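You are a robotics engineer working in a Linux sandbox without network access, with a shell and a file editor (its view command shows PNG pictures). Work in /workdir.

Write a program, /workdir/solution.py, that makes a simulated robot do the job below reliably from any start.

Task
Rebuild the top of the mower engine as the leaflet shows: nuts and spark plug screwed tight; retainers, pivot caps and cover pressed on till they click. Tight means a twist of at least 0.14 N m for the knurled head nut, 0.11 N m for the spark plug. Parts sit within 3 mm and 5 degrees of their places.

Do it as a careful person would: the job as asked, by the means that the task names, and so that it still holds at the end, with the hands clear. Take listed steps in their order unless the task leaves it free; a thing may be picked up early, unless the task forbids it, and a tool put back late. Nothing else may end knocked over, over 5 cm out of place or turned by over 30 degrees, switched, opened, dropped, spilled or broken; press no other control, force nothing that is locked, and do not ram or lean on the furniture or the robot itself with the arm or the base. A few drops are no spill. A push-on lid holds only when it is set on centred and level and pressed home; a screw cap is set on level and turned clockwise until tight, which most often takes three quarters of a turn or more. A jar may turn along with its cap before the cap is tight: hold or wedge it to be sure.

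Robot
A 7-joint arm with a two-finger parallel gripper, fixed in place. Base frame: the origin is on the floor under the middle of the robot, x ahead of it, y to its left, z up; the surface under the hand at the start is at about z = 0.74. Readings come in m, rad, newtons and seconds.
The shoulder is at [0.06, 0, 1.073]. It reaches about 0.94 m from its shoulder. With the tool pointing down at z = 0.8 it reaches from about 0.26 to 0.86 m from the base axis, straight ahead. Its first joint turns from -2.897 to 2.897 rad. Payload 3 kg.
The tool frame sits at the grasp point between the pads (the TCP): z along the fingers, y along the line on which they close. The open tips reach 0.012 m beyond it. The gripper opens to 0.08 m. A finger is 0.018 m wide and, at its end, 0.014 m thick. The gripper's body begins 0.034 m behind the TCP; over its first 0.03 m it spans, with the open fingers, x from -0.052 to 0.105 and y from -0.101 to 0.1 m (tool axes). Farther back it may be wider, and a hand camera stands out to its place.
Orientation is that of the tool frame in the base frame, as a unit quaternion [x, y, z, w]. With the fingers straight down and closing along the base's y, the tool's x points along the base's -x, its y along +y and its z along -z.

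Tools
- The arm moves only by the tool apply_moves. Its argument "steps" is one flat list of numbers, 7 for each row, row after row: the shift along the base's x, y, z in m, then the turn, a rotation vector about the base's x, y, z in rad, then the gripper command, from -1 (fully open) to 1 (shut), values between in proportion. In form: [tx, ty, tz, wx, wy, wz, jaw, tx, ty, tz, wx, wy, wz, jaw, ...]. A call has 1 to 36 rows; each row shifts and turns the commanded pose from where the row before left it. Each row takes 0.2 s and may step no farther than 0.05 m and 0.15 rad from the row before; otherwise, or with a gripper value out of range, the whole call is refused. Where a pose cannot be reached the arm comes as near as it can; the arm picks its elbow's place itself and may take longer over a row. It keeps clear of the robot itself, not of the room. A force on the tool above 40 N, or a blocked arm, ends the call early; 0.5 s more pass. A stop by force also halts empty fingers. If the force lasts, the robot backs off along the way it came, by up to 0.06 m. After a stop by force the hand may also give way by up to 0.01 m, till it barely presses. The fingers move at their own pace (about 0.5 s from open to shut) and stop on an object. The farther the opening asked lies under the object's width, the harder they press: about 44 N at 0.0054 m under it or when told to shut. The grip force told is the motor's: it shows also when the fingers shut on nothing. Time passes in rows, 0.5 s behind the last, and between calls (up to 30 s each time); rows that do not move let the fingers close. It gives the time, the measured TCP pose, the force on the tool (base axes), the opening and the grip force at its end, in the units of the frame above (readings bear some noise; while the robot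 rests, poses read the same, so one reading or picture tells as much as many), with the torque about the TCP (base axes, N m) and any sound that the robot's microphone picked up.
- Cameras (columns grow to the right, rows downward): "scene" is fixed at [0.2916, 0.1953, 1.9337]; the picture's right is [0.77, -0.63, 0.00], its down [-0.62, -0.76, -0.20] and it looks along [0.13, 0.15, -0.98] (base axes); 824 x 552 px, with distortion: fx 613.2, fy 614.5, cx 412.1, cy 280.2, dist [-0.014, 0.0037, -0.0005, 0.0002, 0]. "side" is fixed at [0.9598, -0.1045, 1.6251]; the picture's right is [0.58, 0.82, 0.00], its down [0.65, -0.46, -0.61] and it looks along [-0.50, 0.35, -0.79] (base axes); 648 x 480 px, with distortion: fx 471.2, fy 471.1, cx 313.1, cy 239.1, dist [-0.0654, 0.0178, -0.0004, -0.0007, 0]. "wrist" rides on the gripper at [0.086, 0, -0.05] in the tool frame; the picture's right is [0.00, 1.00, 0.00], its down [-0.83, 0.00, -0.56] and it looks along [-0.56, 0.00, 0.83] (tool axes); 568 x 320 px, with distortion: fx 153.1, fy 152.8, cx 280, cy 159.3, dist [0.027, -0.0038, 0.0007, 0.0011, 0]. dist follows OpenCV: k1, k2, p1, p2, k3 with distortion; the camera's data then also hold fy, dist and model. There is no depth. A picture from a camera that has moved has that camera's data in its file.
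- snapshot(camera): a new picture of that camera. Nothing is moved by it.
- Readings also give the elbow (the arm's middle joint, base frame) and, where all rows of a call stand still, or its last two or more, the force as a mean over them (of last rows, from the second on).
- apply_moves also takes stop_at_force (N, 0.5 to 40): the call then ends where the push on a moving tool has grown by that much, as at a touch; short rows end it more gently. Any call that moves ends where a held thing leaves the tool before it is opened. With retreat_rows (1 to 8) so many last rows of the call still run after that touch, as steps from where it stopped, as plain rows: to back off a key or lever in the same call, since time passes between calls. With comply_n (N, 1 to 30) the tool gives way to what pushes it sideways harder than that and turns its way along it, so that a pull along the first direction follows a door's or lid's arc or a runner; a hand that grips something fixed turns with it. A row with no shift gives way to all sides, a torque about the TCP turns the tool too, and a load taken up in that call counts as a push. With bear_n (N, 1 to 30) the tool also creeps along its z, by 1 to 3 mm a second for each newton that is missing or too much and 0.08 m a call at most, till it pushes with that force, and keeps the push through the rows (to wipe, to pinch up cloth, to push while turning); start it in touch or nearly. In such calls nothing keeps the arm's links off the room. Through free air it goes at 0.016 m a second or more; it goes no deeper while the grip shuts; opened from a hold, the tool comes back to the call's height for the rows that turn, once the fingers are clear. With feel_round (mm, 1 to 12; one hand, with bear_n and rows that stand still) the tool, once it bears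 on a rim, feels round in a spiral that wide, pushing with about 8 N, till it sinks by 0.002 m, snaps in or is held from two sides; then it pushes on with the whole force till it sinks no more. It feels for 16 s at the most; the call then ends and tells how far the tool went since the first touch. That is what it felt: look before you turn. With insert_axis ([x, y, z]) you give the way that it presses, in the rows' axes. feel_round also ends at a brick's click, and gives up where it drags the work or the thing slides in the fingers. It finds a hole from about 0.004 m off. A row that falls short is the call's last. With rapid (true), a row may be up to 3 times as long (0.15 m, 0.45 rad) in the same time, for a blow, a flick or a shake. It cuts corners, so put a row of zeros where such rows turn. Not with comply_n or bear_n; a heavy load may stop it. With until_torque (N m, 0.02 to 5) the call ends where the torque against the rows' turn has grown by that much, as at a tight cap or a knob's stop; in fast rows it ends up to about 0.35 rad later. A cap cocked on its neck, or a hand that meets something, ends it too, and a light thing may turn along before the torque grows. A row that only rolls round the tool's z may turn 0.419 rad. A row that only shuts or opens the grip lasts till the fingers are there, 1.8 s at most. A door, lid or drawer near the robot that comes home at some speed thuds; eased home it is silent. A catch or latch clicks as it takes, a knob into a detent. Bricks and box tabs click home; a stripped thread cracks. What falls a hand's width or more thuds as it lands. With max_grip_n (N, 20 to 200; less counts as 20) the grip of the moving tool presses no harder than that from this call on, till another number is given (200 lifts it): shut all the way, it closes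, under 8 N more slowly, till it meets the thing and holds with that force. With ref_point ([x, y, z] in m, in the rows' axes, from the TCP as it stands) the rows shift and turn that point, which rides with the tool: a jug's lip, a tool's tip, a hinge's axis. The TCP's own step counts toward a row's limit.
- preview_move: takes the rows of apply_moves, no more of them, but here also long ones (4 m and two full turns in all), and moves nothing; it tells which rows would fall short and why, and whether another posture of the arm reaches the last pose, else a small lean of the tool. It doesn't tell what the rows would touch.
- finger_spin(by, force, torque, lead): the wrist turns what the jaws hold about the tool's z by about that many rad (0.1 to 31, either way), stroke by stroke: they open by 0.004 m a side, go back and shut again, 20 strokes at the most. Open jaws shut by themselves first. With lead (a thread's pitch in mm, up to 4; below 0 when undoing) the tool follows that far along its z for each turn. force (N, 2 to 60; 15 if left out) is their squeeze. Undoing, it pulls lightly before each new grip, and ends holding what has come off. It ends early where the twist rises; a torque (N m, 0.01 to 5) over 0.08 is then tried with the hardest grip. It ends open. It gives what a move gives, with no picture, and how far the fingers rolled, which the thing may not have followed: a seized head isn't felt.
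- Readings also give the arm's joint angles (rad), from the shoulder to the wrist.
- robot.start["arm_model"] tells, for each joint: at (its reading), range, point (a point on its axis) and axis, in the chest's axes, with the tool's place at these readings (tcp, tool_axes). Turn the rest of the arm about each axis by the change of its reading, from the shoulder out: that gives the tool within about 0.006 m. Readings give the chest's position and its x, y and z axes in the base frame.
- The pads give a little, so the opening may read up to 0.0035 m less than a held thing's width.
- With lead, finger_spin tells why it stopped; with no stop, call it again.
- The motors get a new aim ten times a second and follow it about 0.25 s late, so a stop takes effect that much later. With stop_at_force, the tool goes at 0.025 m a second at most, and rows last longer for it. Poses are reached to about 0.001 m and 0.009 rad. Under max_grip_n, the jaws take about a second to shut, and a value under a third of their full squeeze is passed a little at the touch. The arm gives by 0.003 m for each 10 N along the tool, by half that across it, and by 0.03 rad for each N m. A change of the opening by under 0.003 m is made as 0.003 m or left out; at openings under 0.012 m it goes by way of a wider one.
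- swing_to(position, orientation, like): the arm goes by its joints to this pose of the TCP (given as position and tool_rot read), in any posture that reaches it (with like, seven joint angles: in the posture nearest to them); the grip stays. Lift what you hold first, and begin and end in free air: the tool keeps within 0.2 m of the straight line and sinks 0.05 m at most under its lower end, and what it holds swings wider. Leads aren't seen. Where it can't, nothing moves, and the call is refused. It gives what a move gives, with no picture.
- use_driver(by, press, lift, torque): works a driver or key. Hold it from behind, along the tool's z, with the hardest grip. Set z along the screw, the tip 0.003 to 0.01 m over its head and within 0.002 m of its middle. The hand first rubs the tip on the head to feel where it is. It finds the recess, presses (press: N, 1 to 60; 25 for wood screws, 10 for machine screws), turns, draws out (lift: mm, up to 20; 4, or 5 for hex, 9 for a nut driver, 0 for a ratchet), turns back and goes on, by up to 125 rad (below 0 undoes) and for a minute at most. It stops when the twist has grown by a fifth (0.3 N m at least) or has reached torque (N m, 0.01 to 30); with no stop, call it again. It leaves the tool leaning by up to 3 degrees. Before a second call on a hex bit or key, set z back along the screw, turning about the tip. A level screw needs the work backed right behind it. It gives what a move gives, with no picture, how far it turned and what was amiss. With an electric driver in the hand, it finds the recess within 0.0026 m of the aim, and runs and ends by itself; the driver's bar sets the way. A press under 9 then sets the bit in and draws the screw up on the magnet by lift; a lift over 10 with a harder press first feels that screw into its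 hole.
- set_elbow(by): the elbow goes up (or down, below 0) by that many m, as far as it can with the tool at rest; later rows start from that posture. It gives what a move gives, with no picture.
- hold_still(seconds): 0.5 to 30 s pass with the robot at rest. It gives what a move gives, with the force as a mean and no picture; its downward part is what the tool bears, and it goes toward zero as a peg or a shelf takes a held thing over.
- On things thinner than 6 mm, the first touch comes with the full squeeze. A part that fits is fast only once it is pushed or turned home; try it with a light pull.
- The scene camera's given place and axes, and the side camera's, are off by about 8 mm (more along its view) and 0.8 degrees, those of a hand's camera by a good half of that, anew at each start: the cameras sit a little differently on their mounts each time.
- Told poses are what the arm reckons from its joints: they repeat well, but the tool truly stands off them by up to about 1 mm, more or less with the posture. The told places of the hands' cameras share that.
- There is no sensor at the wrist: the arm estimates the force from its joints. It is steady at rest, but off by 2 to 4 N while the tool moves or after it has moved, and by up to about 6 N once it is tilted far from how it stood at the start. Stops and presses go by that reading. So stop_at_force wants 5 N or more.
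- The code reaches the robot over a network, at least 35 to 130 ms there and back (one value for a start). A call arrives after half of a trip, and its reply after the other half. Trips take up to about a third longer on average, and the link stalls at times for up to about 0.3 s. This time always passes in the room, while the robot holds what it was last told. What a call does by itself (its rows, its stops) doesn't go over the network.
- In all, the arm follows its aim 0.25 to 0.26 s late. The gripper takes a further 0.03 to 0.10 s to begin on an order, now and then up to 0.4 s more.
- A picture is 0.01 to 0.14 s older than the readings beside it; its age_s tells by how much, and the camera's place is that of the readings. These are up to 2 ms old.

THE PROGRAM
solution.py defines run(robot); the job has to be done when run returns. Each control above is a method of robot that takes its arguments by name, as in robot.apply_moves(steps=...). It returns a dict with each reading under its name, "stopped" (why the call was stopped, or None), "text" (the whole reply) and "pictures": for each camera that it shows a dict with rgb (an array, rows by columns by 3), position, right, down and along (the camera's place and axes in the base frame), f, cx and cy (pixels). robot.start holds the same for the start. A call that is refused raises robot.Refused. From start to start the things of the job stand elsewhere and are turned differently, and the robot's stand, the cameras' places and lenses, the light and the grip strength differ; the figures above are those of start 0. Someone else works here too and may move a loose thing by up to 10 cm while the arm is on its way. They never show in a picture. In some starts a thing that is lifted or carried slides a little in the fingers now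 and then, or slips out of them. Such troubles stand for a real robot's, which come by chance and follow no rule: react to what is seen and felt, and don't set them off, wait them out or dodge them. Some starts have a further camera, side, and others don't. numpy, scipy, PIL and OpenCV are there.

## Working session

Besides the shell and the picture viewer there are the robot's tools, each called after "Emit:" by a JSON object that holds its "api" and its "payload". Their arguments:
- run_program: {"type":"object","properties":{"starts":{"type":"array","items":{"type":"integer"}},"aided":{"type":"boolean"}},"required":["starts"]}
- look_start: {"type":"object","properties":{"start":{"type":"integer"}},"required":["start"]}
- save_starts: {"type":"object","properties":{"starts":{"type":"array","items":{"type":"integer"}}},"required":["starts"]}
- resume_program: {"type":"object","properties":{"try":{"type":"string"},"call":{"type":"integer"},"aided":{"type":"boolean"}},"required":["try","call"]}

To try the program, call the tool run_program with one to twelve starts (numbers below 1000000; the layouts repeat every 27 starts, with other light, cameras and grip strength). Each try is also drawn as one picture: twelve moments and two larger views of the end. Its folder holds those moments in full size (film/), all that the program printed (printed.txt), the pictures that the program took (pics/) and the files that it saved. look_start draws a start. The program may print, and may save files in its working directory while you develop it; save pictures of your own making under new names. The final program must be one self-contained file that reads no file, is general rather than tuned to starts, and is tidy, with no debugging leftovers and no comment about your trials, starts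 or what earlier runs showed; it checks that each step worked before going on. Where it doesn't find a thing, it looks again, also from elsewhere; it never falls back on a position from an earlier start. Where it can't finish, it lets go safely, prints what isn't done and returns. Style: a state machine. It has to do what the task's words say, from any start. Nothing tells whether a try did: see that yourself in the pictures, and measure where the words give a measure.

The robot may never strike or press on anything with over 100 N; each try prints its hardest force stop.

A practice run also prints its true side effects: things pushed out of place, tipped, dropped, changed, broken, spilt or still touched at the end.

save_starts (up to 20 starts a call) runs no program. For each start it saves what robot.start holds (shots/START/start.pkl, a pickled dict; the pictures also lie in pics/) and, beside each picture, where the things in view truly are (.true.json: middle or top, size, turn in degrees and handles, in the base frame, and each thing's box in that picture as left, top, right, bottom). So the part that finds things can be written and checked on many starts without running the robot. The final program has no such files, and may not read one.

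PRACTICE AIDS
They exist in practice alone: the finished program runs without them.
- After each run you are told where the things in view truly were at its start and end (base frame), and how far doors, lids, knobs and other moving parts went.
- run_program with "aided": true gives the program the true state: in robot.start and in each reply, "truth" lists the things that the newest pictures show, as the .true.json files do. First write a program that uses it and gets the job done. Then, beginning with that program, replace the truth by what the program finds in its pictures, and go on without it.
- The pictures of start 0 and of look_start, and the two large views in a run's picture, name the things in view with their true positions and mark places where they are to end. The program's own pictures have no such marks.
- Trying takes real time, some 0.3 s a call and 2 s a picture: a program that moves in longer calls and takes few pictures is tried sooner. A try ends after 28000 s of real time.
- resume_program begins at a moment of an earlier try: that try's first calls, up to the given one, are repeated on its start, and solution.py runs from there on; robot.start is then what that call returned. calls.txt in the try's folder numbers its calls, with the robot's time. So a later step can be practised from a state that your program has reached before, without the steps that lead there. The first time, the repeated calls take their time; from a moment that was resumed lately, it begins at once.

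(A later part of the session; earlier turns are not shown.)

```bash
cd /workdir; cat tmp/hook.py; cat src/k_job.py
```

```text
job.on_locate(); job.on_survey()
checkpoint(job)
dice=np.random.default_rng(int(abs(job.deck.p[0])*1e5)+int(job.arm.mount[0]*1e7)%1000)
_take=Job.take_gasket; _n=[0]
def take(self,g):
    _take(self,g); _n[0]+=1
    if _n[0]>1: return
    st,=self.all_of(STAND)
    h=dice.choice([-20,-10,0,20]); dx=dice.choice([0,0,25,45,65])
    self.arm.glide(self.arm.aim.shifted(st.pose.R@[dx,0,0]*MM)); self.arm.glide(self.arm.aim.raised(h+10*(dx>0))); note('DROP AT',40+h,dx)
    self.arm.grip(14); self.arm.robot.hold_still(seconds=2.0); self.arm.grip(0)
    raise Trouble('test drop')
Job.take_gasket=take
_check=Job.on_check
def check(self):
    s=_check(self); note('GASKET DONE'); return State.DONE
Job.on_check=check; Job.PATIENCE=4
job.state=State.PREPARE; job.run()
job.kept_free=[]
for k in range(2):
  try:
    c,=job.all_of(COVER)
    if c.kind is not COVER: break
    if not job.pick(c,plain_grasps(COVER)): note('NOPICK'); break
    job.rise()
    for poses in job.free_places(COVER):
        p=poses[0].p
        if job.table.margin(p[None])[0]<130: continue
        spot=job.planner.first([Pose(p+dice.uniform(.12,.16)*UP,pointing(job.chain.azimuth(p)+y+dice.uniform(-1,1),-dice.uniform(45,85)*DEG)@turn([0,0,1],dice.choice([0,1.57]))) for y in (0,0,0,0,0,0,np.pi,np.pi,1.5,-1.5)],job.arm.gap,job.load)
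        if spot: break
    job.travel(spot)
    lost=job.let_go(80); job.arm.robot.hold_still(seconds=2.0); job.get_clear()
    lost.pose = Pose.flat(*lost.patch.p[:2], job.level, lost.patch.yaw) @ lost.kind.rest
    job.loose.append(lost); checkpoint(job)
    job.search(lost); note('FOUND',lost.kind.rest.tilt/DEG,lost.kind.half)
    for _ in range(4):
      for t in [t for t in job.all_of(COVER) if t.kind.righted]:
        checkpoint(job); ok=job.tip_up(t); note('TIPUP',ok,[x.kind.rest.tilt/DEG for x in job.all_of(COVER)])
        if not ok: job.relocate(t)
  except (Trouble,ValueError) as e:
    note('TROUBLE',e); job.get_clear()
    if job.load: break
checkpoint(job)
job.rise()
job.state=State.DONE
# ------------------------------------------------------------------------------------------------
# The job
# ------------------------------------------------------------------------------------------------

class State(Enum):
    LOCATE = auto()     # find the block and calibrate the camera
    SURVEY = auto()     # find the loose parts
    PREPARE = auto()    # move parts that are in the way now or would be out of reach later
    FETCH = auto()      # take the part for the next step
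    MOUNT = auto()      # put it in its place
    FASTEN = auto()     # screw it tight
    CHECK = auto()      # look whether it sits as it should
    RECOVER = auto()    # get clear after a step that did not work
    FINISH = auto()     # let go, get clear and tell what is not done
    DONE = auto()


class Job(Raker):
    detours = 0  # DEVONLY
    PATIENCE = 9        # troubles that are borne within one step

    def __init__(self, robot):
        super().__init__(robot)
        self.steps = list(STEPS)
        self.troubles = self.detours = 0
        self.state = State.LOCATE

    def run(self):
        while self.state is not State.DONE:
            checkpoint(self)
            try:
                self.state = getattr(self, "on_" + self.state.name.lower())()
            except (Trouble, ValueError, LookupError) as trouble:
                print(f"Trouble: {trouble}.")
                note("TROUBLE", trouble, "" if isinstance(trouble, Trouble) else __import__("traceback").format_exc()[-900:])
                self.troubles += 1
                self.state = State.RECOVER if self.troubles <= self.PATIENCE else State.FINISH

    def on_locate(self):
        self.locate_block()
        return State.SURVEY

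    def on_survey(self):
        self.survey()
        return State.PREPARE

    def on_prepare(self):
        if self.steps[0].kind is GASKET:
            self.make_room_for_gasket()
        elif self.steps[0].kind is HEAD:
            self.return_stand()
            self.kept_free = []
            self.clear_corners()
        elif self.steps[0].kind is PLUG:
            self.measure_head()
        return State.FETCH

    def on_fetch(self):
        step = self.steps[0]
        parts = [thing for thing in self.loose if thing.kind.proper is step.kind]
        if not parts:
            raise Trouble(f"no {step.kind.name} is in sight")
        if step.kind is GASKET:
            self.take_gasket(parts[0])
            return State.MOUNT
        for part in parts:
            if part.kind is step.kind and self.pick(part, mounting_grasps(step.kind), self.usable(step)):
                return State.MOUNT
        self.detours += 1
        if self.detours > self.PATIENCE:
            raise Trouble(f"there is no way to take the {step.kind.name} to its place")
        if not (parts[0].kind.righted and self.tip_up(parts[0])):
            self.relocate(parts[0])
        return State.FETCH

    def on_mount(self):
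        self.mount(self.steps[0])
        return State.FASTEN

    def on_fasten(self):
        self.fasten(self.steps[0])
        return State.CHECK

    def on_check(self):
        step = self.steps[0]
        if not self.inspect(step):
            self.mounted.pop()
            self.fast = False
            raise Trouble(f"the {step.kind.name} is not in its place")
        if not self.fast:
            return State.FASTEN
        self.steps.pop(0)
        self.troubles, self.detours, self.fast = 0, 0, False
        return State.PREPARE if self.steps else State.FINISH

    def on_recover(self):
        step, self.care = self.steps[0], 6.0
        lost = self.get_clear()
        if self.deck is None:
            return State.LOCATE
        if lost and lost.kind is step.kind and apart(lost.pose.p, self.base(step)(*step.place)) < 10:
            self.mounted.append(Thing(lost.kind, Pose(self.base(step)(*step.place), lost.pose.level().R)))
        elif lost:
            lost.pose = Pose.flat(*lost.patch.p[:2], self.level, lost.patch.yaw) @ lost.kind.rest
            self.loose.append(lost)
            self.search(lost)
        elif self.load:
            again = self.load.kind is step.kind and self.troubles % 3 and self.usable(step)(self.grasp)
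            if again or self.load.kind is GASKET:
                return State.MOUNT
            self.set_aside()
        if len(self.mounted) + len(self.steps) > len(STEPS):
            return State.CHECK
        return State.PREPARE if self.knows_all and self.troubles % 3 else State.SURVEY

    def on_finish(self):
        arm = self.arm
        with suppress(Trouble):
            if self.steps and self.get_clear() is None and self.load and self.load.kind is not GASKET:
                self.put_down(lambda there: True)
        with suppress(Trouble):
            if self.load:
                arm.touch(arm.aim.raised((self.level - arm.aim.p[2]) / MM), 6, 0)
                self.let_go(arm.gap + 12)
            self.rise()
        print("Not done: " + ", ".join(step.kind.name for step in self.steps) + "."
              if self.steps else "The engine's top is rebuilt.")
        return State.DONE

    def make_room_for_gasket(self):
        """Clears what would be in the way of the scoop, and brings the stand within reach."""
        (gasket,), (stand,) = self.all_of(GASKET), self.all_of(STAND)
        self.slants = [slant for slant in SLANTS if self.plan_mount(STEPS[0], scooped(slant), 1.5)]
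        way, hold, slant = self.plan_scoop(stand)
        self.kept_free = self.scoop_room(stand, way, hold, slant)
        for thing in [thing for thing in self.loose if thing is not gasket and self.in_the_way(thing.solids)]:
            self.relocate(thing)
        if way:
            if not self.measure_gasket(gasket, stand):
                raise Trouble("the gasket has been moved")
            way[0] = stand.pose
            self.stand_moves.append((way, hold))
            self.slide_stand(way, hold)
            gasket.pose = stand.pose.moved(y=20)

    def clear_corners(self):
        """Moves the parts that could not be reached any more once the head is on."""
        ahead = [Thing(HEAD, self.deck.raised(HEAD_TOP)), Thing(PLUG, self.deck.moved(0, PLUG_Y, HEAD_TOP - 12))]
        planner = Planner(self.chain, self.level, self.fixed + ahead)
        for thing in [thing for thing in self.loose if thing.kind not in (HEAD, ROD)]:
            if not self.plan_pick(thing, plain_grasps(thing.kind), planner=planner):
                self.relocate(thing)

    def relocate(self, thing, waiting=()):
        """Moves a thing to a place from which it can be mounted, and first what is in its way."""
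        note("relocate", thing.kind.name, at=self.deck.local(thing.pose.p))
        if not self.pick(thing, plain_grasps(thing.kind)):
            self.search(thing)
            if not (self.pick_cornered(thing, waiting, 6.0) or self.pick_cornered(thing, waiting, 2.5)
                    or self.rake(thing) and self.pick_cornered(thing, waiting, 6.0)):
                raise Trouble(f"the {thing.kind.name} cannot be reached")
        self.rise()
        self.care = 6.0
        self.set_aside()

    def pick_cornered(self, thing, waiting, care):
        """Picks a thing up by any hold, after moving the loose things that keep the hand from it."""
        choice, self.care = plain_grasps(thing.kind), care
        if self.pick(thing, choice + self.planner.makeshift_grasps(thing)):
            return True
        others = [other for other in self.loose if other.kind is not ROD and other not in (thing, *waiting)]
        planner = Planner(self.chain, self.level, [one for one in self.things if one not in others], care)
        choice += planner.makeshift_grasps(thing)
        plan, self.care = self.plan_pick(thing, choice, planner=planner), 6.0
        if plan is None:
            return False
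        grasp, spot = plan
        kept_free = self.kept_free
        self.kept_free = kept_free + self.sweep(between(spot.pose, thing.pose @ grasp.tool, 12, 0.1), grasp.opening)
        for other in [other for other in others if self.in_the_way(other.solids)]:
            self.relocate(other, (thing, *waiting))
        self.kept_free, self.care = kept_free, care
        return self.pick(thing, choice)

    def set_aside(self):
        """Puts the load down at a place from which it can be mounted."""
        kind = self.load.kind
        step = next(step for step in self.steps if step.kind is kind.proper)
        holds = tipping_grasps(kind) if kind.righted else list(filter(self.usable(step), mounting_grasps(kind)))
        self.put_down(lambda there: not holds or self.plan_pick(there, holds))


def run(robot):
    Job(robot).run()
```

```bash
cd /workdir; cat src/i_bench.py
```

```text
# ------------------------------------------------------------------------------------------------
# The bench: what stands where, and how the arm gets about, looks, picks up and puts down
# ------------------------------------------------------------------------------------------------

# Places on the table, in the engine's frame, from above which it is looked over.
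SURVEYS = ([(0, 170), (190, 130), (380, 20), (220, -100), (-150, -120), (-380, 0), (-200, 110)],
           [(-110, 180), (110, 190), (320, 170), (450, -90), (160, 0), (30, -170), (-170, -10),
            (-330, -120), (-400, 140)])


class Bench:
    way_back = (); scenes = ()  # DEVONLY
    def __init__(self, robot):
        self.arm = Arm(robot)
        self.chain = self.arm.chain
        self.level, self.deck, self.table = TABLE_GUESS, None, None
        self.fixed, self.loose, self.mounted = [], [], []
        self.kept_free = []             # (centres, radii) of balls within which nothing is put down
        self.load = self.grasp = None   # the thing in the hand, in the tool's frame, and its grasp
        self.care = 6.0
        self.way_back = []              # the poses through which the hand last came down

    @property
    def things(self):
        return self.fixed + self.loose + self.mounted

    @property
    def planner(self):
        return Planner(self.chain, self.level, self.things, self.care)

    @property
    def knows_all(self):
        return all(len(self.all_of(kind)) == kind.count for kind in (ROD, *LOOSE))

    def all_of(self, kind):
        return [thing for thing in self.things if thing.kind.proper is kind]

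    def above(self, goal):
        """How far (mm) the tool is above a pose."""
        return (self.arm.pose.p[2] - goal.p[2]) / MM

    def sweep(self, path, gap):
        """(centres, radii) of balls that cover the hand and the arm along a path, and some more."""
        balls = hand_balls(gap, 6)
        centres, radii = self.chain.arm_balls(self.chain.solve(path, 0.0)[0])
        return [(np.array([pose.points(balls[:, :3]) for pose in path]), balls[:, 3] + 4), (centres, radii + 14)]

    def in_the_way(self, solids):
        return any(room(solids, centres, radii).min() < 0 for centres, radii in self.kept_free)

    # Getting about

    def rise(self):
        """Goes up to where the arm can swing freely, if need be by feeling back the way it came."""
        arm = self.arm
        for pose in [arm.aim, *self.way_back]:
            if pose is not arm.aim and arm.touch(pose, 12, 0):
                break
            spot = self.planner.way_up(arm.pose, arm.joints, arm.gap, self.load)
            if spot:
                arm.glide(*spot.way)
            if spot or pose in self.way_back[-1:]:
                self.way_back = []
                return
        raise Trouble("there is no free way up")

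    def swing(self, top, joints, splits=2):
        """Swings to a pose above everything; in stages if the robot finds no way at one go."""
        arm = self.arm
        if arm.swing(top, joints):
            return
        note("swing refused", a=arm.joints, b=joints)
        if not splits:
            raise Trouble("the arm finds no way to swing")
        middle = (arm.joints + joints)[None] / 2
        p, R, _, _ = self.chain.forward(middle)
        height = max(p[0, 2], top.p[2], arm.pose.p[2]) + 40 * MM
        stage = Pose(np.r_[self.chain.shoulder[:2], height] + 0.6 * heading(self.chain.azimuth(p[0])),
                     pointing(bearing(R[0])))
        self.swing(stage, self.chain.solve([stage], 0.0)[0][0], splits - 1)
        self.swing(top, joints, splits - 1)

    def get_clear(self):
        """Backs the hand out after a trouble; returns the load, as last held, if that is lost."""
        arm, lost = self.arm, None
        if self.load and (arm.dropped or arm.gap < self.grasp.width / 3):
            lost = Thing(self.load.kind, arm.pose @ self.load.pose)
            self.load = self.grasp = None
        if not self.load and (arm.reply["grip_force"] > 3 or arm.opening < arm.gap - 2):
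            arm.grip(arm.gap + 8)
        back = UP if self.load else -arm.pose.R[:, 2]
        arm.touch(arm.pose.shifted(45 * MM * back), 20, 0)
        return lost

    def travel(self, spot, opening=None):
        arm, way = self.arm, [spot.pose]
        opening = arm.opening if opening is None else opening
        end = None
        if apart(arm.pose.p, spot.pose.p) < 150:
            end = self.planner.passes(arm.pose, arm.joints, way, max(arm.gap, opening), (), self.load, 10)
        if end is None or abs(end - spot.joints).max() > 0.25 or abs(end - arm.joints).max() > 1.0:
            self.rise()
            self.swing(spot.way[-1], spot.top_joints)
            way = spot.way[-2::-1] + way
        arm.opening, self.way_back = opening, [spot.pose, *spot.way]
        arm.glide(*way)
        note("drift", planned=spot.joints, got=arm.joints) if abs(arm.joints - spot.joints)[[0, 2]].max() > 0.2 else None

    def view_from(self, poses):
        """A picture from the first of the tool poses that can be reached, or None."""
        spot = self.planner.first(poses, self.arm.gap, self.load)
        if spot is None:
            return None
        self.travel(spot)
        return self.arm.look()

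    def view_of(self, target, distance, pitch=-34, yaws=(0, 180)):
        """A picture of a point from above, or from nearer to the robot if that is out of reach."""
        azimuth = self.chain.azimuth(target)
        return self.view_from([self.arm.viewpoint(target - back * MM * heading(azimuth), azimuth + yaw * DEG,
                                                  pitch * DEG, distance)
                               for back in range(0, 300, 30) for yaw in yaws])

    # Looking

    def locate_block(self):
        """Finds the block, and by its known shape how the camera sits on the hand."""
        arm, deck = self.arm, None
        ahead = self.chain.azimuth(arm.pose.p)
        for aside in (0, -50, 50, -100, 100):
            target = np.r_[self.chain.shoulder[:2], self.level] + 0.52 * heading(ahead + aside * DEG)
            view = self.view_of(target, 520, -30)
            deck = view and find_deck(view, self.level)
            if deck:
                break
        if not deck:
            raise Trouble("the engine block is not in sight")
        self.fixed = [Thing(BLOCK, deck)]
        azimuth = self.chain.azimuth(deck.p)
        views = [self.view_from([arm.viewpoint(deck(0, 10), azimuth + yaw * DEG, (pitch + more) * DEG, distance)
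                                 for more in (0, 10, 20)])
                 for yaw, pitch, distance in ((0, -30, 230), (-90, 0, 190), (180, -10, 190), (90, 0, 190), (0, 0, 165))]
        views = [view for view in views if view]
        deck = max((fit(views, deck_drawing, deck.moved(yaw=yaw * DEG), FLAT_ANY_HEIGHT, WIDE_SEARCH, calibrate=True)
                    for yaw in range(0, 360, 90)), key=lambda found: found.match).pose
        deck = self.calibrate(views, deck, FLAT_ANY_HEIGHT)
        tool = Pose(deck(0, 0, 12), pointing(deck.yaw + np.pi))
        spot = self.planner.first([tool.raised(40), tool.spun(np.pi).raised(40)], arm.SHUT)
        if spot is None:
            raise Trouble("the engine block is out of reach")
        self.travel(spot, arm.SHUT)
        arm.settle(spot.pose.raised(-33), 15)
        if not arm.touch(spot.pose.raised(-48), 5):
            raise Trouble("the fingers did not find the engine block")
        note("deck touch", above=self.above(tool), z=arm.pose.p[2] * 1e3 - 12)
        self.deck = self.calibrate(views, deck.raised(self.above(tool)), FLAT)
        self.level = self.deck(z=-DECK)[2]
        arm.glide(spot.pose)

    def calibrate(self, views, deck, freedom):
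        """Fits the deck and the camera's offset on its mount to the views; returns the deck."""
        for reaches in [WIDE_SEARCH] * 3 + [(2, 1.5)]:
            found = fit(views, deck_drawing, deck, freedom, reaches, calibrate=True)
            deck = found.pose
            for view in views:
                view.mount = found.mount
        note("calibrate", match=found.match, mount=found.mount * 1e3, z=deck.p[2] * 1e3)
        if len(views) < 3 or found.match < 0.73:
            raise Trouble("the engine block could not be measured")
        self.arm.mount, self.fixed = found.mount, [Thing(BLOCK, deck)]
        return deck

    def survey(self):
        """Finds all that is still to be mounted; looks from other places if something is missing."""
        wanted = {kind: kind.count - sum(thing.kind is kind for thing in self.mounted) for kind in LOOSE}
        wanted = {kind: count for kind, count in wanted.items() if count}
        views = []
        for places in SURVEYS:
            views += [self.view_of(self.deck(x, y, -DECK), 410) for x, y in places]
            views = [view for view in views if view]
            if not self.all_of(LEAFLET):
                self.table = Table(views, self.deck, self.chain.shoulder)
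                self.fixed += filter(None, [find_leaflet(self.table, self.deck)])
            self.fixed = [thing for thing in self.fixed if thing.kind is not HOLDER]
            stands = self.all_of(STAND) if GASKET in wanted else []
            known = [thing for thing in self.fixed + self.mounted if thing not in stands]
            found = find_things(views, {HOLDER: 1, **wanted}, known, self.table, self.deck.p, 720)
            self.fixed += [thing for thing in found if thing.kind is HOLDER]
            self.loose = [thing for thing in found if thing.kind is not HOLDER]
            if not self.all_of(STAND):
                self.fixed += [Thing(STAND, gasket.pose) for gasket in self.all_of(GASKET)]
            for holder in self.all_of(HOLDER):
                guesses = (rod.pose(z=ROD_LENGTH / 2) for rod in rod_guesses(views, self.things, self.table))
                places = itertools.chain([holder.pose.p], itertools.islice(guesses, 4))
                for rod in itertools.islice(self.find_rods(places), ROD.count - len(self.all_of(ROD))):
                    self.loose.append(rod)
            if self.all_of(LEAFLET) and self.knows_all:
                return

    def view_holder(self):
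        """A picture of the rod holder, by which it is measured anew."""
        holder, = self.all_of(HOLDER)
        view = self.view_of(holder.pose(20, 0, 40), 280, -5, (0, 180, 60, -60))
        found = view and fit([view], holder_drawing, holder.pose, FLAT)
        note("holder", match=found.match, seen=found.seen, moved=holder.pose.local(found.pose.p)) if found else None
        if not found or found.match < 0.6:
            raise Trouble("the rod holder is not where it was")
        holder.pose = found.pose
        return view

    def free_slots(self):
        """The poses in the holder in which no rod is known to stand."""
        slots = [holder.pose.moved(x, 0, 5) for holder in self.all_of(HOLDER) for x in ROD_SLOTS]
        return [slot for slot in slots
                if all(apart(slot.p, thing.pose.p) > 25 for thing in self.loose if thing.kind is ROD)]

    def find_rods(self, places):
        """Yields the rods that are not known yet: those upright in the holder, then any near the places."""
        view = self.view_holder()
        for slot in self.free_slots():
            found = pinpoint_rod(view, slot)
            note("slot", match=found.match, seen=found.seen, lean=slot.local(found.pose.p))
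            if found.match > 0.7:
                yield Thing(ROD, found.pose)
        for place in places:
            yield from filter(None, [self.rod_near(place)])

    def rod_near(self, place):
        """A rod that lies or leans near a place, as seen from three sides, or None."""
        for _ in range(2):
            views = [self.view_of(np.r_[place[:2], self.level + 30 * MM], 240, -10, side + np.array([0, 25, -25]))
                     for side in (-110, 0, 110)]
            views = [view for view in views if view]
            rod = next(rod_guesses(views, self.things, self.table), None)
            if rod is None:
                return None
            was, place = place, rod.pose(z=ROD_LENGTH / 2)
            if apart(was, place) < 60:
                break
        found = fit_rod([view.without(solids_of(self.loose)) for view in views], rod, FREE)
        note("rod near", match=found.match, seen=found.seen, at=self.deck.local(found.pose(z=63)), tilt=found.pose.tilt / DEG)
        return rod_between(found.pose.p, found.pose(z=ROD_LENGTH)) if found.match > 0.5 else None

    def view_near(self, thing):
        """A picture from where the hand is, without the other things."""
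        others = [other for other in self.loose if other is not thing and other.kind is not ROD]
        held = [Thing(self.load.kind, self.arm.pose @ self.load.pose)] if self.load else []
        return self.arm.look().without(solids_of(others + held))

    def sight(self, thing, strictly=False):
        """Measures a loose thing from where the hand is; False if it is not where or as it was."""
        view = self.view_near(thing)
        if thing.kind is ROD:
            found, share = pinpoint_rod(view, thing.pose), 1.0
        elif thing.kind is LYING_ROD:
            found, share = fit_rod([view], thing, FLAT), 1.0
        else:
            found = pinpoint([view], thing)
            share = colour_share(view, Thing(thing.kind, found.pose))
        note("sight", thing.kind.name, match=found.match, seen=found.seen, share=share, moved=apart(found.pose.p, thing.pose.p))
        topples = any(kind.proper is thing.kind.proper for kind in FALLEN)
        if found.match < (0.8 if strictly else 0.65 if share < 0.35 else 0.56 if topples else 0.45):
            return False
        thing.pose = found.pose
        return True

    def search(self, thing):
        """Looks from higher up for a thing that has been moved, and from close by how it lies."""
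        proper, place = thing.kind.proper, thing.patch.p
        view = proper is not ROD and self.view_of(place, 290)
        self.loose.remove(thing)
        known = [other for other in self.things if not (other.kind is STAND and proper is GASKET)]
        found = next(self.find_rods([place]) if proper is ROD else
                     iter(find_things([view], {proper: 1}, known, self.table, place, 300) if view else ()), None)
        if not found:
            raise Trouble(f"the {proper.name} is not where it was")
        note("search", thing.kind.name, moved=apart(found.pose.p, thing.pose.p), at=self.deck.local(found.patch.p), tilt=found.patch.tilt / DEG)
        thing.kind, thing.pose = found.kind, found.pose
        self.loose.append(thing)
        if any(kind.proper is proper for kind in FALLEN):
            views = [self.view_of(thing.patch(z=8), 250 if self.load or proper is COVER else 140, -5, yaws)
                     for yaws in ((0, 180, 30, -30, 150, -150), (90, -90, 60, -60, 120, -120))]
            others = solids_of(other for other in known if other in self.loose and other.kind is not ROD)
            if any(views):
                thing.kind, thing.pose = recognise([one.without(others) for one in views if one], thing)

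    # Picking up and putting down

    def plan_pick(self, thing, choice, usable=None, planner=None):
        """(grasp, spot above it) for the best of the grasps that can be made and used, or None."""
        planner = planner or self.planner
        for grasp, joints in planner.grasps(thing, choice):
            if usable is None or usable(grasp):
                spot = planner.approach(thing, grasp, joints, Thing(thing.kind, grasp.held.inverse()))
                if spot:
                    return grasp, spot
        return None

    def pick(self, thing, choice, usable=None):
        """Picks the thing up with one of the grasps; False if none of them can be made."""
        arm, kind, name = self.arm, thing.kind, thing.kind.name
        for attempt in range(5):
            if thing.kind is not kind:
                raise Trouble(f"the {name} does not lie as it did")
            plan = self.plan_pick(thing, choice, usable)
            if plan is None:
                return False
            grasp, spot = plan
            planned = thing.pose @ grasp.tool
            self.travel(spot, grasp.opening)
            if not self.sight(thing, kind is COVER and not attempt):   # its outline is much the same any way up
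                self.search(thing)
                continue
            tool = thing.pose @ grasp.tool
            spare, _ = self.planner.rate([tool], grasp.opening, (thing,), seed=arm.joints)
            off = apart(tool.p, planned.p) + 35 * abs(wrap(bearing(tool.R) - bearing(planned.R)))
            if off < (8 if spare[0] > -1 else 1.5):
                break
        else:
            raise Trouble(f"the {name} keeps moving")
        back = spot.pose.p - planned.p
        arm.settle(tool.shifted(0.6 * back))
        thin = kind is LYING_ROD    # then the fingers feel for the table and close just above it
        deep = tool.raised(-4 * thin)
        if arm.touch(deep, 8, 7 + 12 * thin) and (self.above(tool) < 4 or arm.touch(deep, 8, 7)) or thin:
            if self.above(tool) > 3:
                raise Trouble(f"the fingers met something on their way to the {name}")
            tool = tool.raised(self.above(tool) + (0.6 if thin else 1))
        arm.settle(tool)
        miss = (thing.pose @ grasp.tool).local(arm.pose.p) * [1, 0, 1]
        arm.grip(arm.SHUT)
        note("grip", name, gap=arm.gap, force=arm.reply["grip_force"], miss=miss, cost=grasp.cost)
        if not max(grasp.width - 3.5, grasp.width / 3) < arm.gap < grasp.width + 3:
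            raise Trouble(f"the fingers did not close on the {name} as they should")
        self.loose.remove(thing)
        self.hold(thing.kind, grasp, grasp.held.inverse().shifted(-miss * MM))
        arm.glide(tool.shifted(back), step=15)
        if thing.kind is ROD:
            arm.glide(arm.aim.raised(10))
        return True

    def tip_up(self, thing, usable=None):
        """Tips a fallen thing up by a quarter turn; False if it cannot be taken as it lies."""
        kind = thing.kind
        if not self.pick(thing, tipping_grasps(kind), usable):
            return False
        self.load.kind = kind.righted
        self.rise()
        thing = self.put_down(lambda there: True)
        self.search(thing)
        if thing.kind is kind:
            raise Trouble(f"the {kind.name} has fallen back")
        return True

    def hold(self, kind, grasp, pose):
        self.load, self.grasp = Thing(kind, pose), grasp

    def let_go(self, opening):
        """Opens the fingers; returns the thing that they held, as it now stands."""
        thing = Thing(self.load.kind, self.arm.pose @ self.load.pose)
        self.load = self.grasp = None
        self.arm.grip(opening)
        return thing

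    def free_places(self, kind):
        """Poses on the table with room all round for the kind, the best first."""
        points = self.table.sheet.points[::5, ::5].reshape(-1, 3)
        size, radius = max(kind.half), self.chain.radius(points)
        points = points[(self.table.margin(points) > 45 + size) & (radius > 0.36) & (radius < 0.76)]
        solids = solids_of(self.things)
        low, high = (room(solids, (points + height * MM * UP)[:, None], np.zeros(1), enough)
                     for height, enough in ((5, size + 55.0), (90, 130.0)))
        merit = (low + high / 2 - 200 * np.maximum(abs(self.chain.radius(points) - 0.56) - 0.1, 0)
                 - 10 * np.linalg.norm(points - self.arm.pose.p, axis=1))
        best = (points[k] for k in np.argsort(-merit) if low[k] > size + 20
                and not self.in_the_way([Solid(Pose(points[k]), *upright(1.5 * size + 10, 0, 2 * size + 15))]))
        for point in itertools.islice(best, 0, 60, 3):
            yield [Pose.flat(*point, self.chain.azimuth(point) + yaw * DEG) @ kind.rest for yaw in range(0, 360, 30)]

    def put_down(self, handy):
        """Sets the load down on the table at a place from which it is handy to take again."""
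        arm, kind, held = self.arm, self.load.kind, self.load.pose.inverse()
        grasp = replace(self.grasp, tool=held, held=held)
        for poses in self.free_places(kind):
            planner = self.planner
            spare, joints = planner.rate([pose.raised(4) @ held for pose in poses], grasp.opening, swivel=0.0)
            for k in np.argsort(abs(joints[:, 4:] - [0, 0.9, 0]) @ [1, 2, 0.5]):
                thing = Thing(kind, poses[k])
                spot = spare[k] >= 0 and handy(thing) and planner.approach(
                    Thing(kind, poses[k].raised(4)), grasp, joints[k], self.load)
                if spot:
                    self.travel(spot)
                    tool = thing.pose @ held
                    arm.settle(tool.raised(16))
                    arm.touch(tool.raised(-1), 5, 8)
                    self.let_go(grasp.opening)
                    self.loose.append(thing)
                    arm.glide(arm.aim.shifted(spot.pose.p - tool.p), step=15)
                    return thing
        raise Trouble(f"there is no room to put the {kind.name} down")
```

```bash
cd /workdir; cat src/g_arm.py src/h_plan.py
```

```text
# ------------------------------------------------------------------------------------------------
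# Moving
# ------------------------------------------------------------------------------------------------

def between(a, b, step, angle):
    """Evenly spaced poses from a (left out) to b, at most step (mm) and angle apart."""
    shift, twist = b.p - a.p, rotvec(b.R @ a.R.T)
    count = int(np.ceil(max(np.linalg.norm(shift) / (step * MM), np.linalg.norm(twist) / angle, 1e-6)))
    return [Pose(a.p + shift * k / count, turn(twist, k / count) @ a.R) for k in range(1, count + 1)]


class Arm:
    """The robot's controls in terms of poses and millimetres, and its latest readings."""

    SHUT = 0.0

    def __init__(self, robot):
        self.robot = robot
        self.chain = Chain(robot.start)
        self.mount = np.zeros(6)
        self.read(robot.start)
        self.aim, self.aim_known = self.pose, False
        self.opening = min(self.gap, 80.0) if robot.start["grip_force"] < 3 else self.SHUT
        self.eye = self.pose.inverse() @ View(robot.snapshot(camera="wrist")["pictures"]["wrist"]).told

    def read(self, reply):
        self.reply, self.chain.effort = reply, 0
        self.pose = Pose(reply["position"], Rotation.from_quat(reply["tool_rot"]).as_matrix())
        self.joints = np.array(reply["joint angles"])
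        self.gap = reply["finger_gap"] / MM
        self.force = np.array(reply.get("mean force", reply["ft_force"]))
        self.twist = reply["wrist_torque"][2]
        self.stopped = reply["stopped"] or any("out of reach" in name for name in reply)
        self.stalled = "torque grew" in str(self.stopped)
        self.dropped = "left the tool" in str(self.stopped)
        self.snapped = any(word in str(reply.get("heard", "")) for word in ("snap", "click"))

    def send(self, stops, **options):
        """Runs one row for each (pose, opening); False if the robot stopped short."""
        for first in range(0, len(stops), 36):
            steps = []
            for pose, opening in stops[first:first + 36]:
                steps += [*(pose.p - self.aim.p), *rotvec(pose.R @ self.aim.R.T), 1 - opening / 40]
                self.aim, self.opening = pose, opening
            try:
                self.read(self.robot.apply_moves(steps=[float(v) for v in steps], **options))
            except self.robot.Refused as refusal:
                self.aim, self.aim_known = self.pose, False
                raise Trouble(f"a move was refused ({refusal})") from refusal
            if self.stopped or "bear_n" in options:
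                self.aim, self.aim_known = self.pose, False
            if self.stopped:
                return False
        return True

    def follow(self, poses, step=40.0, **options):
        """Goes along straight lines through the poses; False if the robot stopped short."""
        rows = [self.aim]
        for pose in poses:
            rows += between(rows[-1], pose, step, 0.14) + [pose]
        return self.send([(pose, self.opening) for pose in rows[1:] + rows[-1:]], **options)

    def glide(self, *poses, step=40.0):
        """Goes through free air."""
        if not self.follow(poses, step):
            raise Trouble("the arm was stopped on its way")
        self.learn()

    def learn(self):
        """Learns from the readings of a free tool where the commanded pose stands."""
        shift, twist = self.pose.p - self.aim.p, rotvec(self.pose.R @ self.aim.R.T)
        if np.linalg.norm(shift) > 20 * MM:
            self.aim = self.pose
            raise Trouble("the arm fell short of its goal")
        gain = 0.4 if self.aim_known and np.linalg.norm(shift) < 2 * MM else 1.0
        self.aim = Pose(self.aim.p + gain * shift, turn(twist, gain) @ self.aim.R)
        self.aim_known = True

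    def settle(self, pose, step=40.0):
        """Glides to the pose and corrects what is left."""
        for _ in range(3):
            self.glide(pose, step=step)
            if (np.linalg.norm(self.pose.p - pose.p) < 0.55 * MM
                    and np.linalg.norm(rotvec(self.pose.R @ pose.R.T)) < 0.009):
                break

    def touch(self, pose, newtons=6.0, careful=100.0):
        """Goes toward the pose, most slowly for the last stretch (mm); True if it met something."""
        left = self.aim.p - pose.p
        near = pose.shifted(left * min(1, careful * MM / (np.linalg.norm(left) + 1e-9)))
        rows = between(self.aim, near, 5, 0.1) + between(near, pose, 2.4, 0.1) + [pose] * 2
        return not self.send([(row, self.opening) for row in rows], stop_at_force=newtons)

    def press(self, newtons, rows=10, **options):
        """Bears on the work along the fingers; True if it was heard to click home."""
        self.send([(self.aim, self.opening)] * rows, bear_n=newtons, **options)
        return self.snapped

    def rolls(self, start, angle, opening):
        """Rows that turn an upright tool about its own axis and let it come to rest."""
        count = int(abs(angle) / 0.4) + 1
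        return [(start.spun(angle * min(k, count) / count), opening) for k in range(1, count + 2)]

    def centred(self, pose):
        """The pose, shifted toward where the fixed thing between the jaws has drawn the tool."""
        across = self.pose.R[:, 1] * [1, 1, 0]
        return pose.shifted(across * (across @ (self.pose.p - pose.p)) / 2)

    def swing(self, pose, joints):
        """Goes to the pose by the joints; False if the robot finds no way."""
        try:
            self.read(self.robot.swing_to(
                position=pose.p.tolist(), orientation=Rotation.from_matrix(pose.R).as_quat().tolist(),
                like=joints.tolist()))
        except self.robot.Refused:
            return False
        self.aim, self.aim_known = self.pose, False
        if self.stopped:
            raise Trouble("a swing was stopped")
        return True

    def grip(self, opening, **options):
        self.send([(self.aim, float(np.clip(opening, 0, 80)))], **options)

    def look(self):
        picture = self.robot.snapshot(camera="wrist")["pictures"]["wrist"]
        return View(picture, self.mount, self.pose, self.gap)

    def overview(self):
        return View(self.robot.snapshot(camera="scene")["pictures"]["scene"])

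    def viewpoint(self, target, yaw, pitch, distance):
        """The tool pose that has the target in the middle of the picture, distance (mm) away."""
        R = pointing(yaw, pitch)
        return Pose(target - R @ self.eye(0, 0, distance), R)


# ------------------------------------------------------------------------------------------------
# Grasps
# ------------------------------------------------------------------------------------------------

@dataclass(eq=False)
class Grasp:
    tool: Pose          # the tool in the thing's frame before the jaws close ...
    held: Pose          # ... and after they have pulled the thing straight
    width: float
    opening: float
    cost: float = 0.0


@dataclass
class Seat:
    """A place where the jaws can close on a thing, in the frame of its patch on the table."""
    width: float
    tips: float         # height of the finger tips, and the highest that still gives a hold
    highest: float
    yaws: tuple
    ys: tuple = (0,)
    spare: float = 9.0
    skew: float = 0.0   # degrees by which the closing jaws may turn the thing
    cost: float = 0.0
    floor: float = 0.0  # height of what lies under the finger tips
    x: float = 0.0

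    def grasp(self, kind, y, yaw, pitch, skew=0.0, roll=0.0, aside=0.0, spare=None, along=None):
        opening = min(self.width / np.cos(skew) + 18 * abs(np.tan(skew)) + (spare or self.spare), 80)
        along = np.clip(pitch / (6 * DEG), -3.5, 3.5) if along is None else along
        height = max(self.tips, self.floor + 2 + (9 - along * np.sign(pitch)) * np.sin(abs(pitch))
                     + (opening / 2 + 14 + abs(aside)) * np.sin(abs(roll)))
        if height + self.width / 2 * np.sin(abs(roll)) > self.highest:
            return None
        frame = kind.rest.inverse() @ at(self.x, y, height)
        held = frame @ at(R=pointing(yaw, pitch)) @ at(-along, 0, -12)
        tool = (frame @ at(R=pointing(yaw + skew, pitch) @ turn([1, 0, 0], roll))
                @ at(-along, aside, -12))
        return Grasp(tool, held, self.width, opening,
                     self.cost + (abs(pitch) / 2 + abs(skew) / 3 + abs(roll)) / DEG + abs(y - self.ys[0]) / 3)


ANY_YAW, ACROSS, ALONG = tuple(range(0, 360, 15)), (90, 270), (0, 180)
SEATS = {
    HEAD: [Seat(59, 35.5, 40, ACROSS, (1,), 15, floor=33.7)],
    COVER: [Seat(66.4, 38, 45, ACROSS, (0,), 14), Seat(18, 58, 63, ANY_YAW, (0,), 14, 8, 10, 55)],
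    ROCKER: [Seat(16, 2, 7, ACROSS, (0, -12, 12, -23, 23), skew=40),
             Seat(66, 2, 7, ALONG, spare=14, skew=14, cost=10)],
    PLUG: [Seat(13, 3, 8.5, ACROSS, (-10, -20, -30, 33), 11, 35, 10), Seat(23, 3, 8.5, ACROSS, (12,), 9, 30, 10),
           Seat(70, 3, 8.5, ALONG, spare=10, cost=30)],
    ROD: [Seat(6, ROD_LENGTH - 14, ROD_LENGTH, ACROSS, spare=14),
          Seat(6, ROD_LENGTH - 14, ROD_LENGTH, ANY_YAW, spare=14, cost=15)],
    LYING_ROD: [Seat(6, 1.8, 5, ACROSS, (0, -25, 25, -50, 50), 14, 25, floor=-0.2)],
    NUT: [Seat(18, 6, 13, ANY_YAW, spare=10)],
    SPRING: [Seat(20, 11, 14, ANY_YAW)],
    RETAINER: [Seat(20, 2, 5.8, ANY_YAW)],
    CAP: [Seat(14.6, 7.5, 12, ANY_YAW)],
}
SEATS |= {kind: [Seat(2 * kind.half[0], 3, 8, ANY_YAW if kind.round else ACROSS, spare=12, skew=10),
                 Seat(2 * kind.half[-1], 3, 8, ALONG, spare=12, skew=10, cost=10)] for kind in FALLEN}
SEATS |= {kind: [Seat(55, top - 12, top - 5, ALONG, spare=16)] for kind, top in zip(LYING_COVERS, (88.8, 66.4))}
SEATS |= {kind: [Seat(2.8, 54, 58, ACROSS, (5,), 18, x=side * (kind.half[0] - 1.4)) for side in (1, -1)]
          for kind in UPTURNED_COVERS}


def plain_grasps(kind, seats=None, pitches=(0, -10, 10, -20, 18, -30, -40)):
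    grasps = [seat.grasp(kind, y, yaw * DEG, pitch * DEG) for seat in seats or SEATS[kind]
              for y in seat.ys for yaw in seat.yaws for pitch in pitches]
    return [grasp for grasp in grasps if grasp]


def mounting_grasps(kind):
    """The holds from which a thing can be put in its place."""
    if kind is PLUG:
        tools = [PLUG.rest.inverse() @ at(0, -13, 16.5, pointing(-90 * DEG, -pitch * DEG)) for pitch in (35, 42, 28)]
        return [Grasp(tool, tool, 13, 24, 7 * k) for k, tool in enumerate(tools)]
    if kind is ROD:
        return plain_grasps(kind)
    return plain_grasps(kind, [replace(SEATS[kind][0], ys=SEATS[kind][0].ys[:1])], (0,))


def tipping_grasps(kind):
    """The holds from which a fallen thing can be tipped so far that it falls into its next rest."""
    if kind is LYING_ROD:
        seat, = SEATS[kind]
        holds = [seat.grasp(kind, y, 90 * DEG, pitch * DEG, along=0) for y in (-48, -35) for pitch in (0, 10, 18)]
        ends = [kind.rest.inverse().moved(yaw=yaw) @ kind.rest for yaw in (0, np.pi)]
        return [replace(hold, tool=end @ hold.tool, cost=3 * k) for k, hold in enumerate(holds) if hold for end in ends]
    if kind in LYING_COVERS:
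        knob = Seat(18, kind.rest.p[2] / MM - 8, 45, ACROSS, spare=14)
        return [knob.grasp(kind, -34, 270 * DEG, pitch * DEG, along=0) for pitch in (-48, -55)]
    if kind in UPTURNED_COVERS:
        return [wall.grasp(kind, *wall.ys, 90 * DEG, kind.rest.tilt - pitch * DEG, along=0)
                for wall in SEATS[kind] for pitch in (140, 133)]
    held = kind.righted.rest.inverse() @ at(0, 0, 18, pointing(270 * DEG, 25 * DEG))
    width, ahead = 2 * kind.half[0], 4 if kind.proper.round and not kind.round else 2
    yaws = ANY_YAW if kind.round else ACROSS if kind.righted.righted else (270,)
    return [Grasp(kind.rest.inverse() @ at(z=16.5).moved(yaw=yaw * DEG) @ at(ahead, R=pointing(0, pitch * DEG)),
                  held, width, min(width + 12, 80), pitch + 42) for yaw in yaws for pitch in (-42, -37)]


def makeshift_grasp(kind, genes):
    """A skewed, leant and lopsided hold from nine numbers between 0 and 1; None if it is no hold."""
    seat = SEATS[kind][int(genes[0] * len(SEATS[kind]))]
    pitch, skew, roll, aside, spare, along = 2 * genes[3:9] - 1
    spare = 5.5 + abs(spare) * (seat.spare - 5.5)
    yaw = 360 * genes[2] if kind.round else seat.yaws[int(genes[2] * len(seat.yaws))]
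    return seat.grasp(kind, seat.ys[int(genes[1] * len(seat.ys))], yaw * DEG, (40 * pitch - 12) * DEG,
                      skew * seat.skew * DEG, roll * 16 * DEG * (kind.proper not in (HEAD, COVER)),
                      aside * (spare / 2 - 1.5), spare, 4 * along)


def load_balls(thing):
    """Balls that cover a thing, in the frame in which its pose is given."""
    points = []
    for low, high, radius in thing.kind.boxes:
        ticks = [np.unique(np.linspace(a, b, int((b - a) / 16) + 2)) for a, b in zip(low, high)]
        points.append(lattice(*ticks, 0)[:, :3])
        points += [ring(*corner, radius, 6) for corner in lattice(*[t[[0, -1]] for t in ticks[:2]], ticks[2], 0)[:, :3]]
    points = np.unique(np.vstack(points), axis=0)
    return np.c_[thing.pose.points(points) / MM, np.full(len(points), 4.0)]


# ------------------------------------------------------------------------------------------------
# Planning
# ------------------------------------------------------------------------------------------------

@dataclass
class Spot:
    """A tool pose with its posture, and the way from there up to where the arm can swing freely."""
    pose: Pose
    joints: np.ndarray
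    way: list
    top_joints: np.ndarray


class Planner:
    """Knows where everything stands and finds ways for the arm that keep clear of it."""

    HOVER = 50.0
    MOST_TWIST = 1.25   # of the upper arm, in a posture that is chosen freely
    SWIVELS = (0.0, 0.45, -0.45, 0.8, -0.8)

    def __init__(self, chain, table, things, care=6.0):
        self.chain, self.table, self.things = chain, table, things
        self.care = care    # the room that the hand's body is given; the arm gets twice as much
        foot = Pose(np.r_[chain.shoulder[:2], table])
        self.body = [Solid(foot, *upright(100, -100, 220)), Solid(foot, *upright(130, 220, 420))]

    def rate(self, poses, gap, but=(), load=None, seed=None, swivel=None):
        """The room (mm) to spare at each tool pose, below 0 if there is none, and the postures."""
        solids = solids_of(thing for thing in self.things if thing not in but)
        balls = np.array([hand_balls(one, self.care) for one in np.atleast_1d(gap)])
        if load is not None:
            balls = np.concatenate([balls, load_balls(load)[None]], 1)
        radii = balls[0, :, 3]
        centres = (np.array([pose.p for pose in poses])[:, None]
                   + balls[..., :3] @ np.array([pose.R.T for pose in poses]) * MM)
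        spare = room(solids + self.body, centres, radii)
        spare[((centres[..., 2] - self.table) / MM - radii).min(1) < -0.5] = -99
        q, some = np.zeros((len(poses), 7)), np.flatnonzero(spare > -10)
        if len(some):
            seed = None if seed is None else np.broadcast_to(seed, q.shape)[some]
            swivel = None if swivel is None else np.broadcast_to(swivel, len(q))[some]
            q[some], good = self.chain.solve([poses[k] for k in some], swivel, seed)
            good &= abs(q[some, 2]) < (self.MOST_TWIST if seed is None else np.pi)
            centres, radii = self.chain.arm_balls(q[some])
            radii = radii + 2 * self.care
            good &= ((centres[..., 2] - self.table) / MM - radii).min(1) > 0
            spare[some] = np.where(good, np.minimum(spare[some], room(solids, centres, radii)), -99)
        return spare, q

    def passes(self, start, joints, poses, gap, but=(), load=None, margin=0.0):
        """The posture at the end of straight lines through the poses, or None if they are barred."""
        path = [start]
        for pose in poses:
            path += between(path[-1], pose, 12, 0.1)
        rolls = np.cumsum([0] + [rotvec(a.R.T @ b.R)[2] for a, b in zip(path, path[1:])])
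        spare, q = self.rate(path, gap, but, load, joints + np.outer(rolls, np.eye(7)[6]))
        smooth = abs(np.diff(q, axis=0)).max() < 0.5
        least = min(max(spare[0], -8) - 0.5, max(spare[-1] - 0.5, 0), margin)
        return q[-1] if smooth and spare[1:].min() >= least else None

    def way_up(self, pose, joints, gap, load=None):
        """A Spot for the pose, or None if there is no way from it up above everything."""
        balls = np.vstack([hand_balls(gap, self.care)] + ([] if load is None else [load_balls(load)]))
        azimuth, radius = self.chain.azimuth(pose.p), self.chain.radius(pose.p)
        lean = rotvec(pose.R @ pointing(bearing(pose.R)).T)
        tops = []
        for aside, wanted, upright_share in itertools.product(
                (0, 0.25, -0.25), (np.clip(radius, 0.38, 0.7), 0.62, 0.48), (0, 1)):
            R = turn(UP, aside) @ turn(lean, -upright_share) @ pose.R
            height = self.table + (320 - ((balls[:, :3] @ R[2]) - balls[:, 3]).min()) * MM
            tops.append(Pose(np.r_[self.chain.shoulder[:2], max(height, pose.p[2])]
                             + wanted * heading(azimuth + aside), R))
        spare, _ = self.rate(tops, gap, (), load, joints)
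        tops = [top for top, free in zip(tops, spare) if free > 0][:8]
        for shift in (0 * UP, 50 * UP, -50 * pose.R[:, 2], 120 * UP, -120 * pose.R[:, 2], 220 * UP):
            first = pose.shifted(shift * MM)
            halfway = self.passes(pose, joints, [first], gap, (), load)
            for top in tops if halfway is not None else ():
                end = self.passes(first, halfway, [top], gap, (), load)
                if end is not None and abs(end[2]) < max(1.4, abs(joints[2]) + 0.2):
                    return Spot(pose, joints, [first, top], end)
        return None

    def first(self, poses, gap, load=None, suits=None):
        """The Spot of the first of the tool poses that has room and whose posture suits, or None."""
        for swivel in self.SWIVELS:
            spare, q = self.rate(poses, gap, (), load, swivel=swivel)
            for k in np.flatnonzero(spare >= 0)[:24]:
                spot = (suits is None or suits(poses[k], q[k])) and self.way_up(poses[k], q[k], gap, load)
                if spot:
                    return spot
        return None

    def grasps(self, thing, choice, but=()):
        """(grasp, posture) for those of the grasps that have room, the most promising first."""
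        for swivel in self.SWIVELS:
            spare, q = self.rate([thing.pose @ grasp.tool for grasp in choice],
                                 [grasp.opening for grasp in choice], (thing, *but), swivel=swivel)
            cost = ([grasp.cost for grasp in choice] + 10 * np.maximum(abs(q[:, 6]) - 2.2, 0)
                    + 30 * np.maximum(1.0 - q[:, 3], 0) + 70 * np.maximum(q[:, 3] - 2.65, 0)
                    + 40 * np.maximum(0.3 - abs(q[:, 5]), 0) - 12 / self.care * np.minimum(spare, 8))
            yield from [(choice[k], q[k]) for k in np.argsort(cost) if spare[k] >= 0][:10 if swivel else 20]

    def makeshift_grasps(self, thing):
        """Holds for a thing in a tight corner, bred from random ones for the room that they leave."""
        dice, bred = np.random.default_rng(0), []
        brood = dice.random((3000, 10))
        for spread in (0.12, 0.1, 0.07, 0.05, 0.04, 0.03, 0.02, 0):
            grasps = [makeshift_grasp(thing.kind, genes) for genes in brood]
            brood, grasps = brood[[bool(grasp) for grasp in grasps]], list(filter(None, grasps))
            swivels = np.take(self.SWIVELS, np.int32(brood[:, 9] * len(self.SWIVELS)))
            spare, q = self.rate([thing.pose @ grasp.tool for grasp in grasps],
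                                 [grasp.opening for grasp in grasps], (thing,), swivel=swivels)
            merit = np.minimum(spare, 5) - [0.03 * grasp.cost for grasp in grasps] - 10 * np.maximum(0.8 - q[:, 3], 0)
            best = np.argsort(-merit)[:40]
            bred += [grasps[k] for k in best if spare[k] >= 0]
            brood = np.clip(brood[np.tile(best, 12)] + spread * dice.normal(size=(480, 10)), 0, 0.999)
            note("bred", thing.kind.name, spare=spare[best[0]], q4=q[best[0], 3], swivel=swivels[best[0]], n=len(bred)) if not spread else None
        return bred

    def approach(self, thing, grasp, joints, load=None):
        """The Spot from which the tool goes straight to the grasp and comes back, or None."""
        tool = thing.pose @ grasp.tool
        inward = -heading(self.chain.azimuth(tool.p))
        emptied = Planner(self.chain, self.table, [other for other in self.things if other is not thing], self.care)
        for back in (-tool.R[:, 2], UP, unit(UP + 0.5 * inward), unit(UP - 0.5 * inward)):
            hover = tool.shifted(back * self.HOVER * MM)
            there = self.passes(tool, joints, [hover], grasp.opening, (thing,))
            if there is not None:
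                spot = emptied.way_up(hover, there, grasp.opening, load)
                if spot and self.passes(hover, there, spot.way, grasp.opening) is not None:
                    return spot
        return None
```

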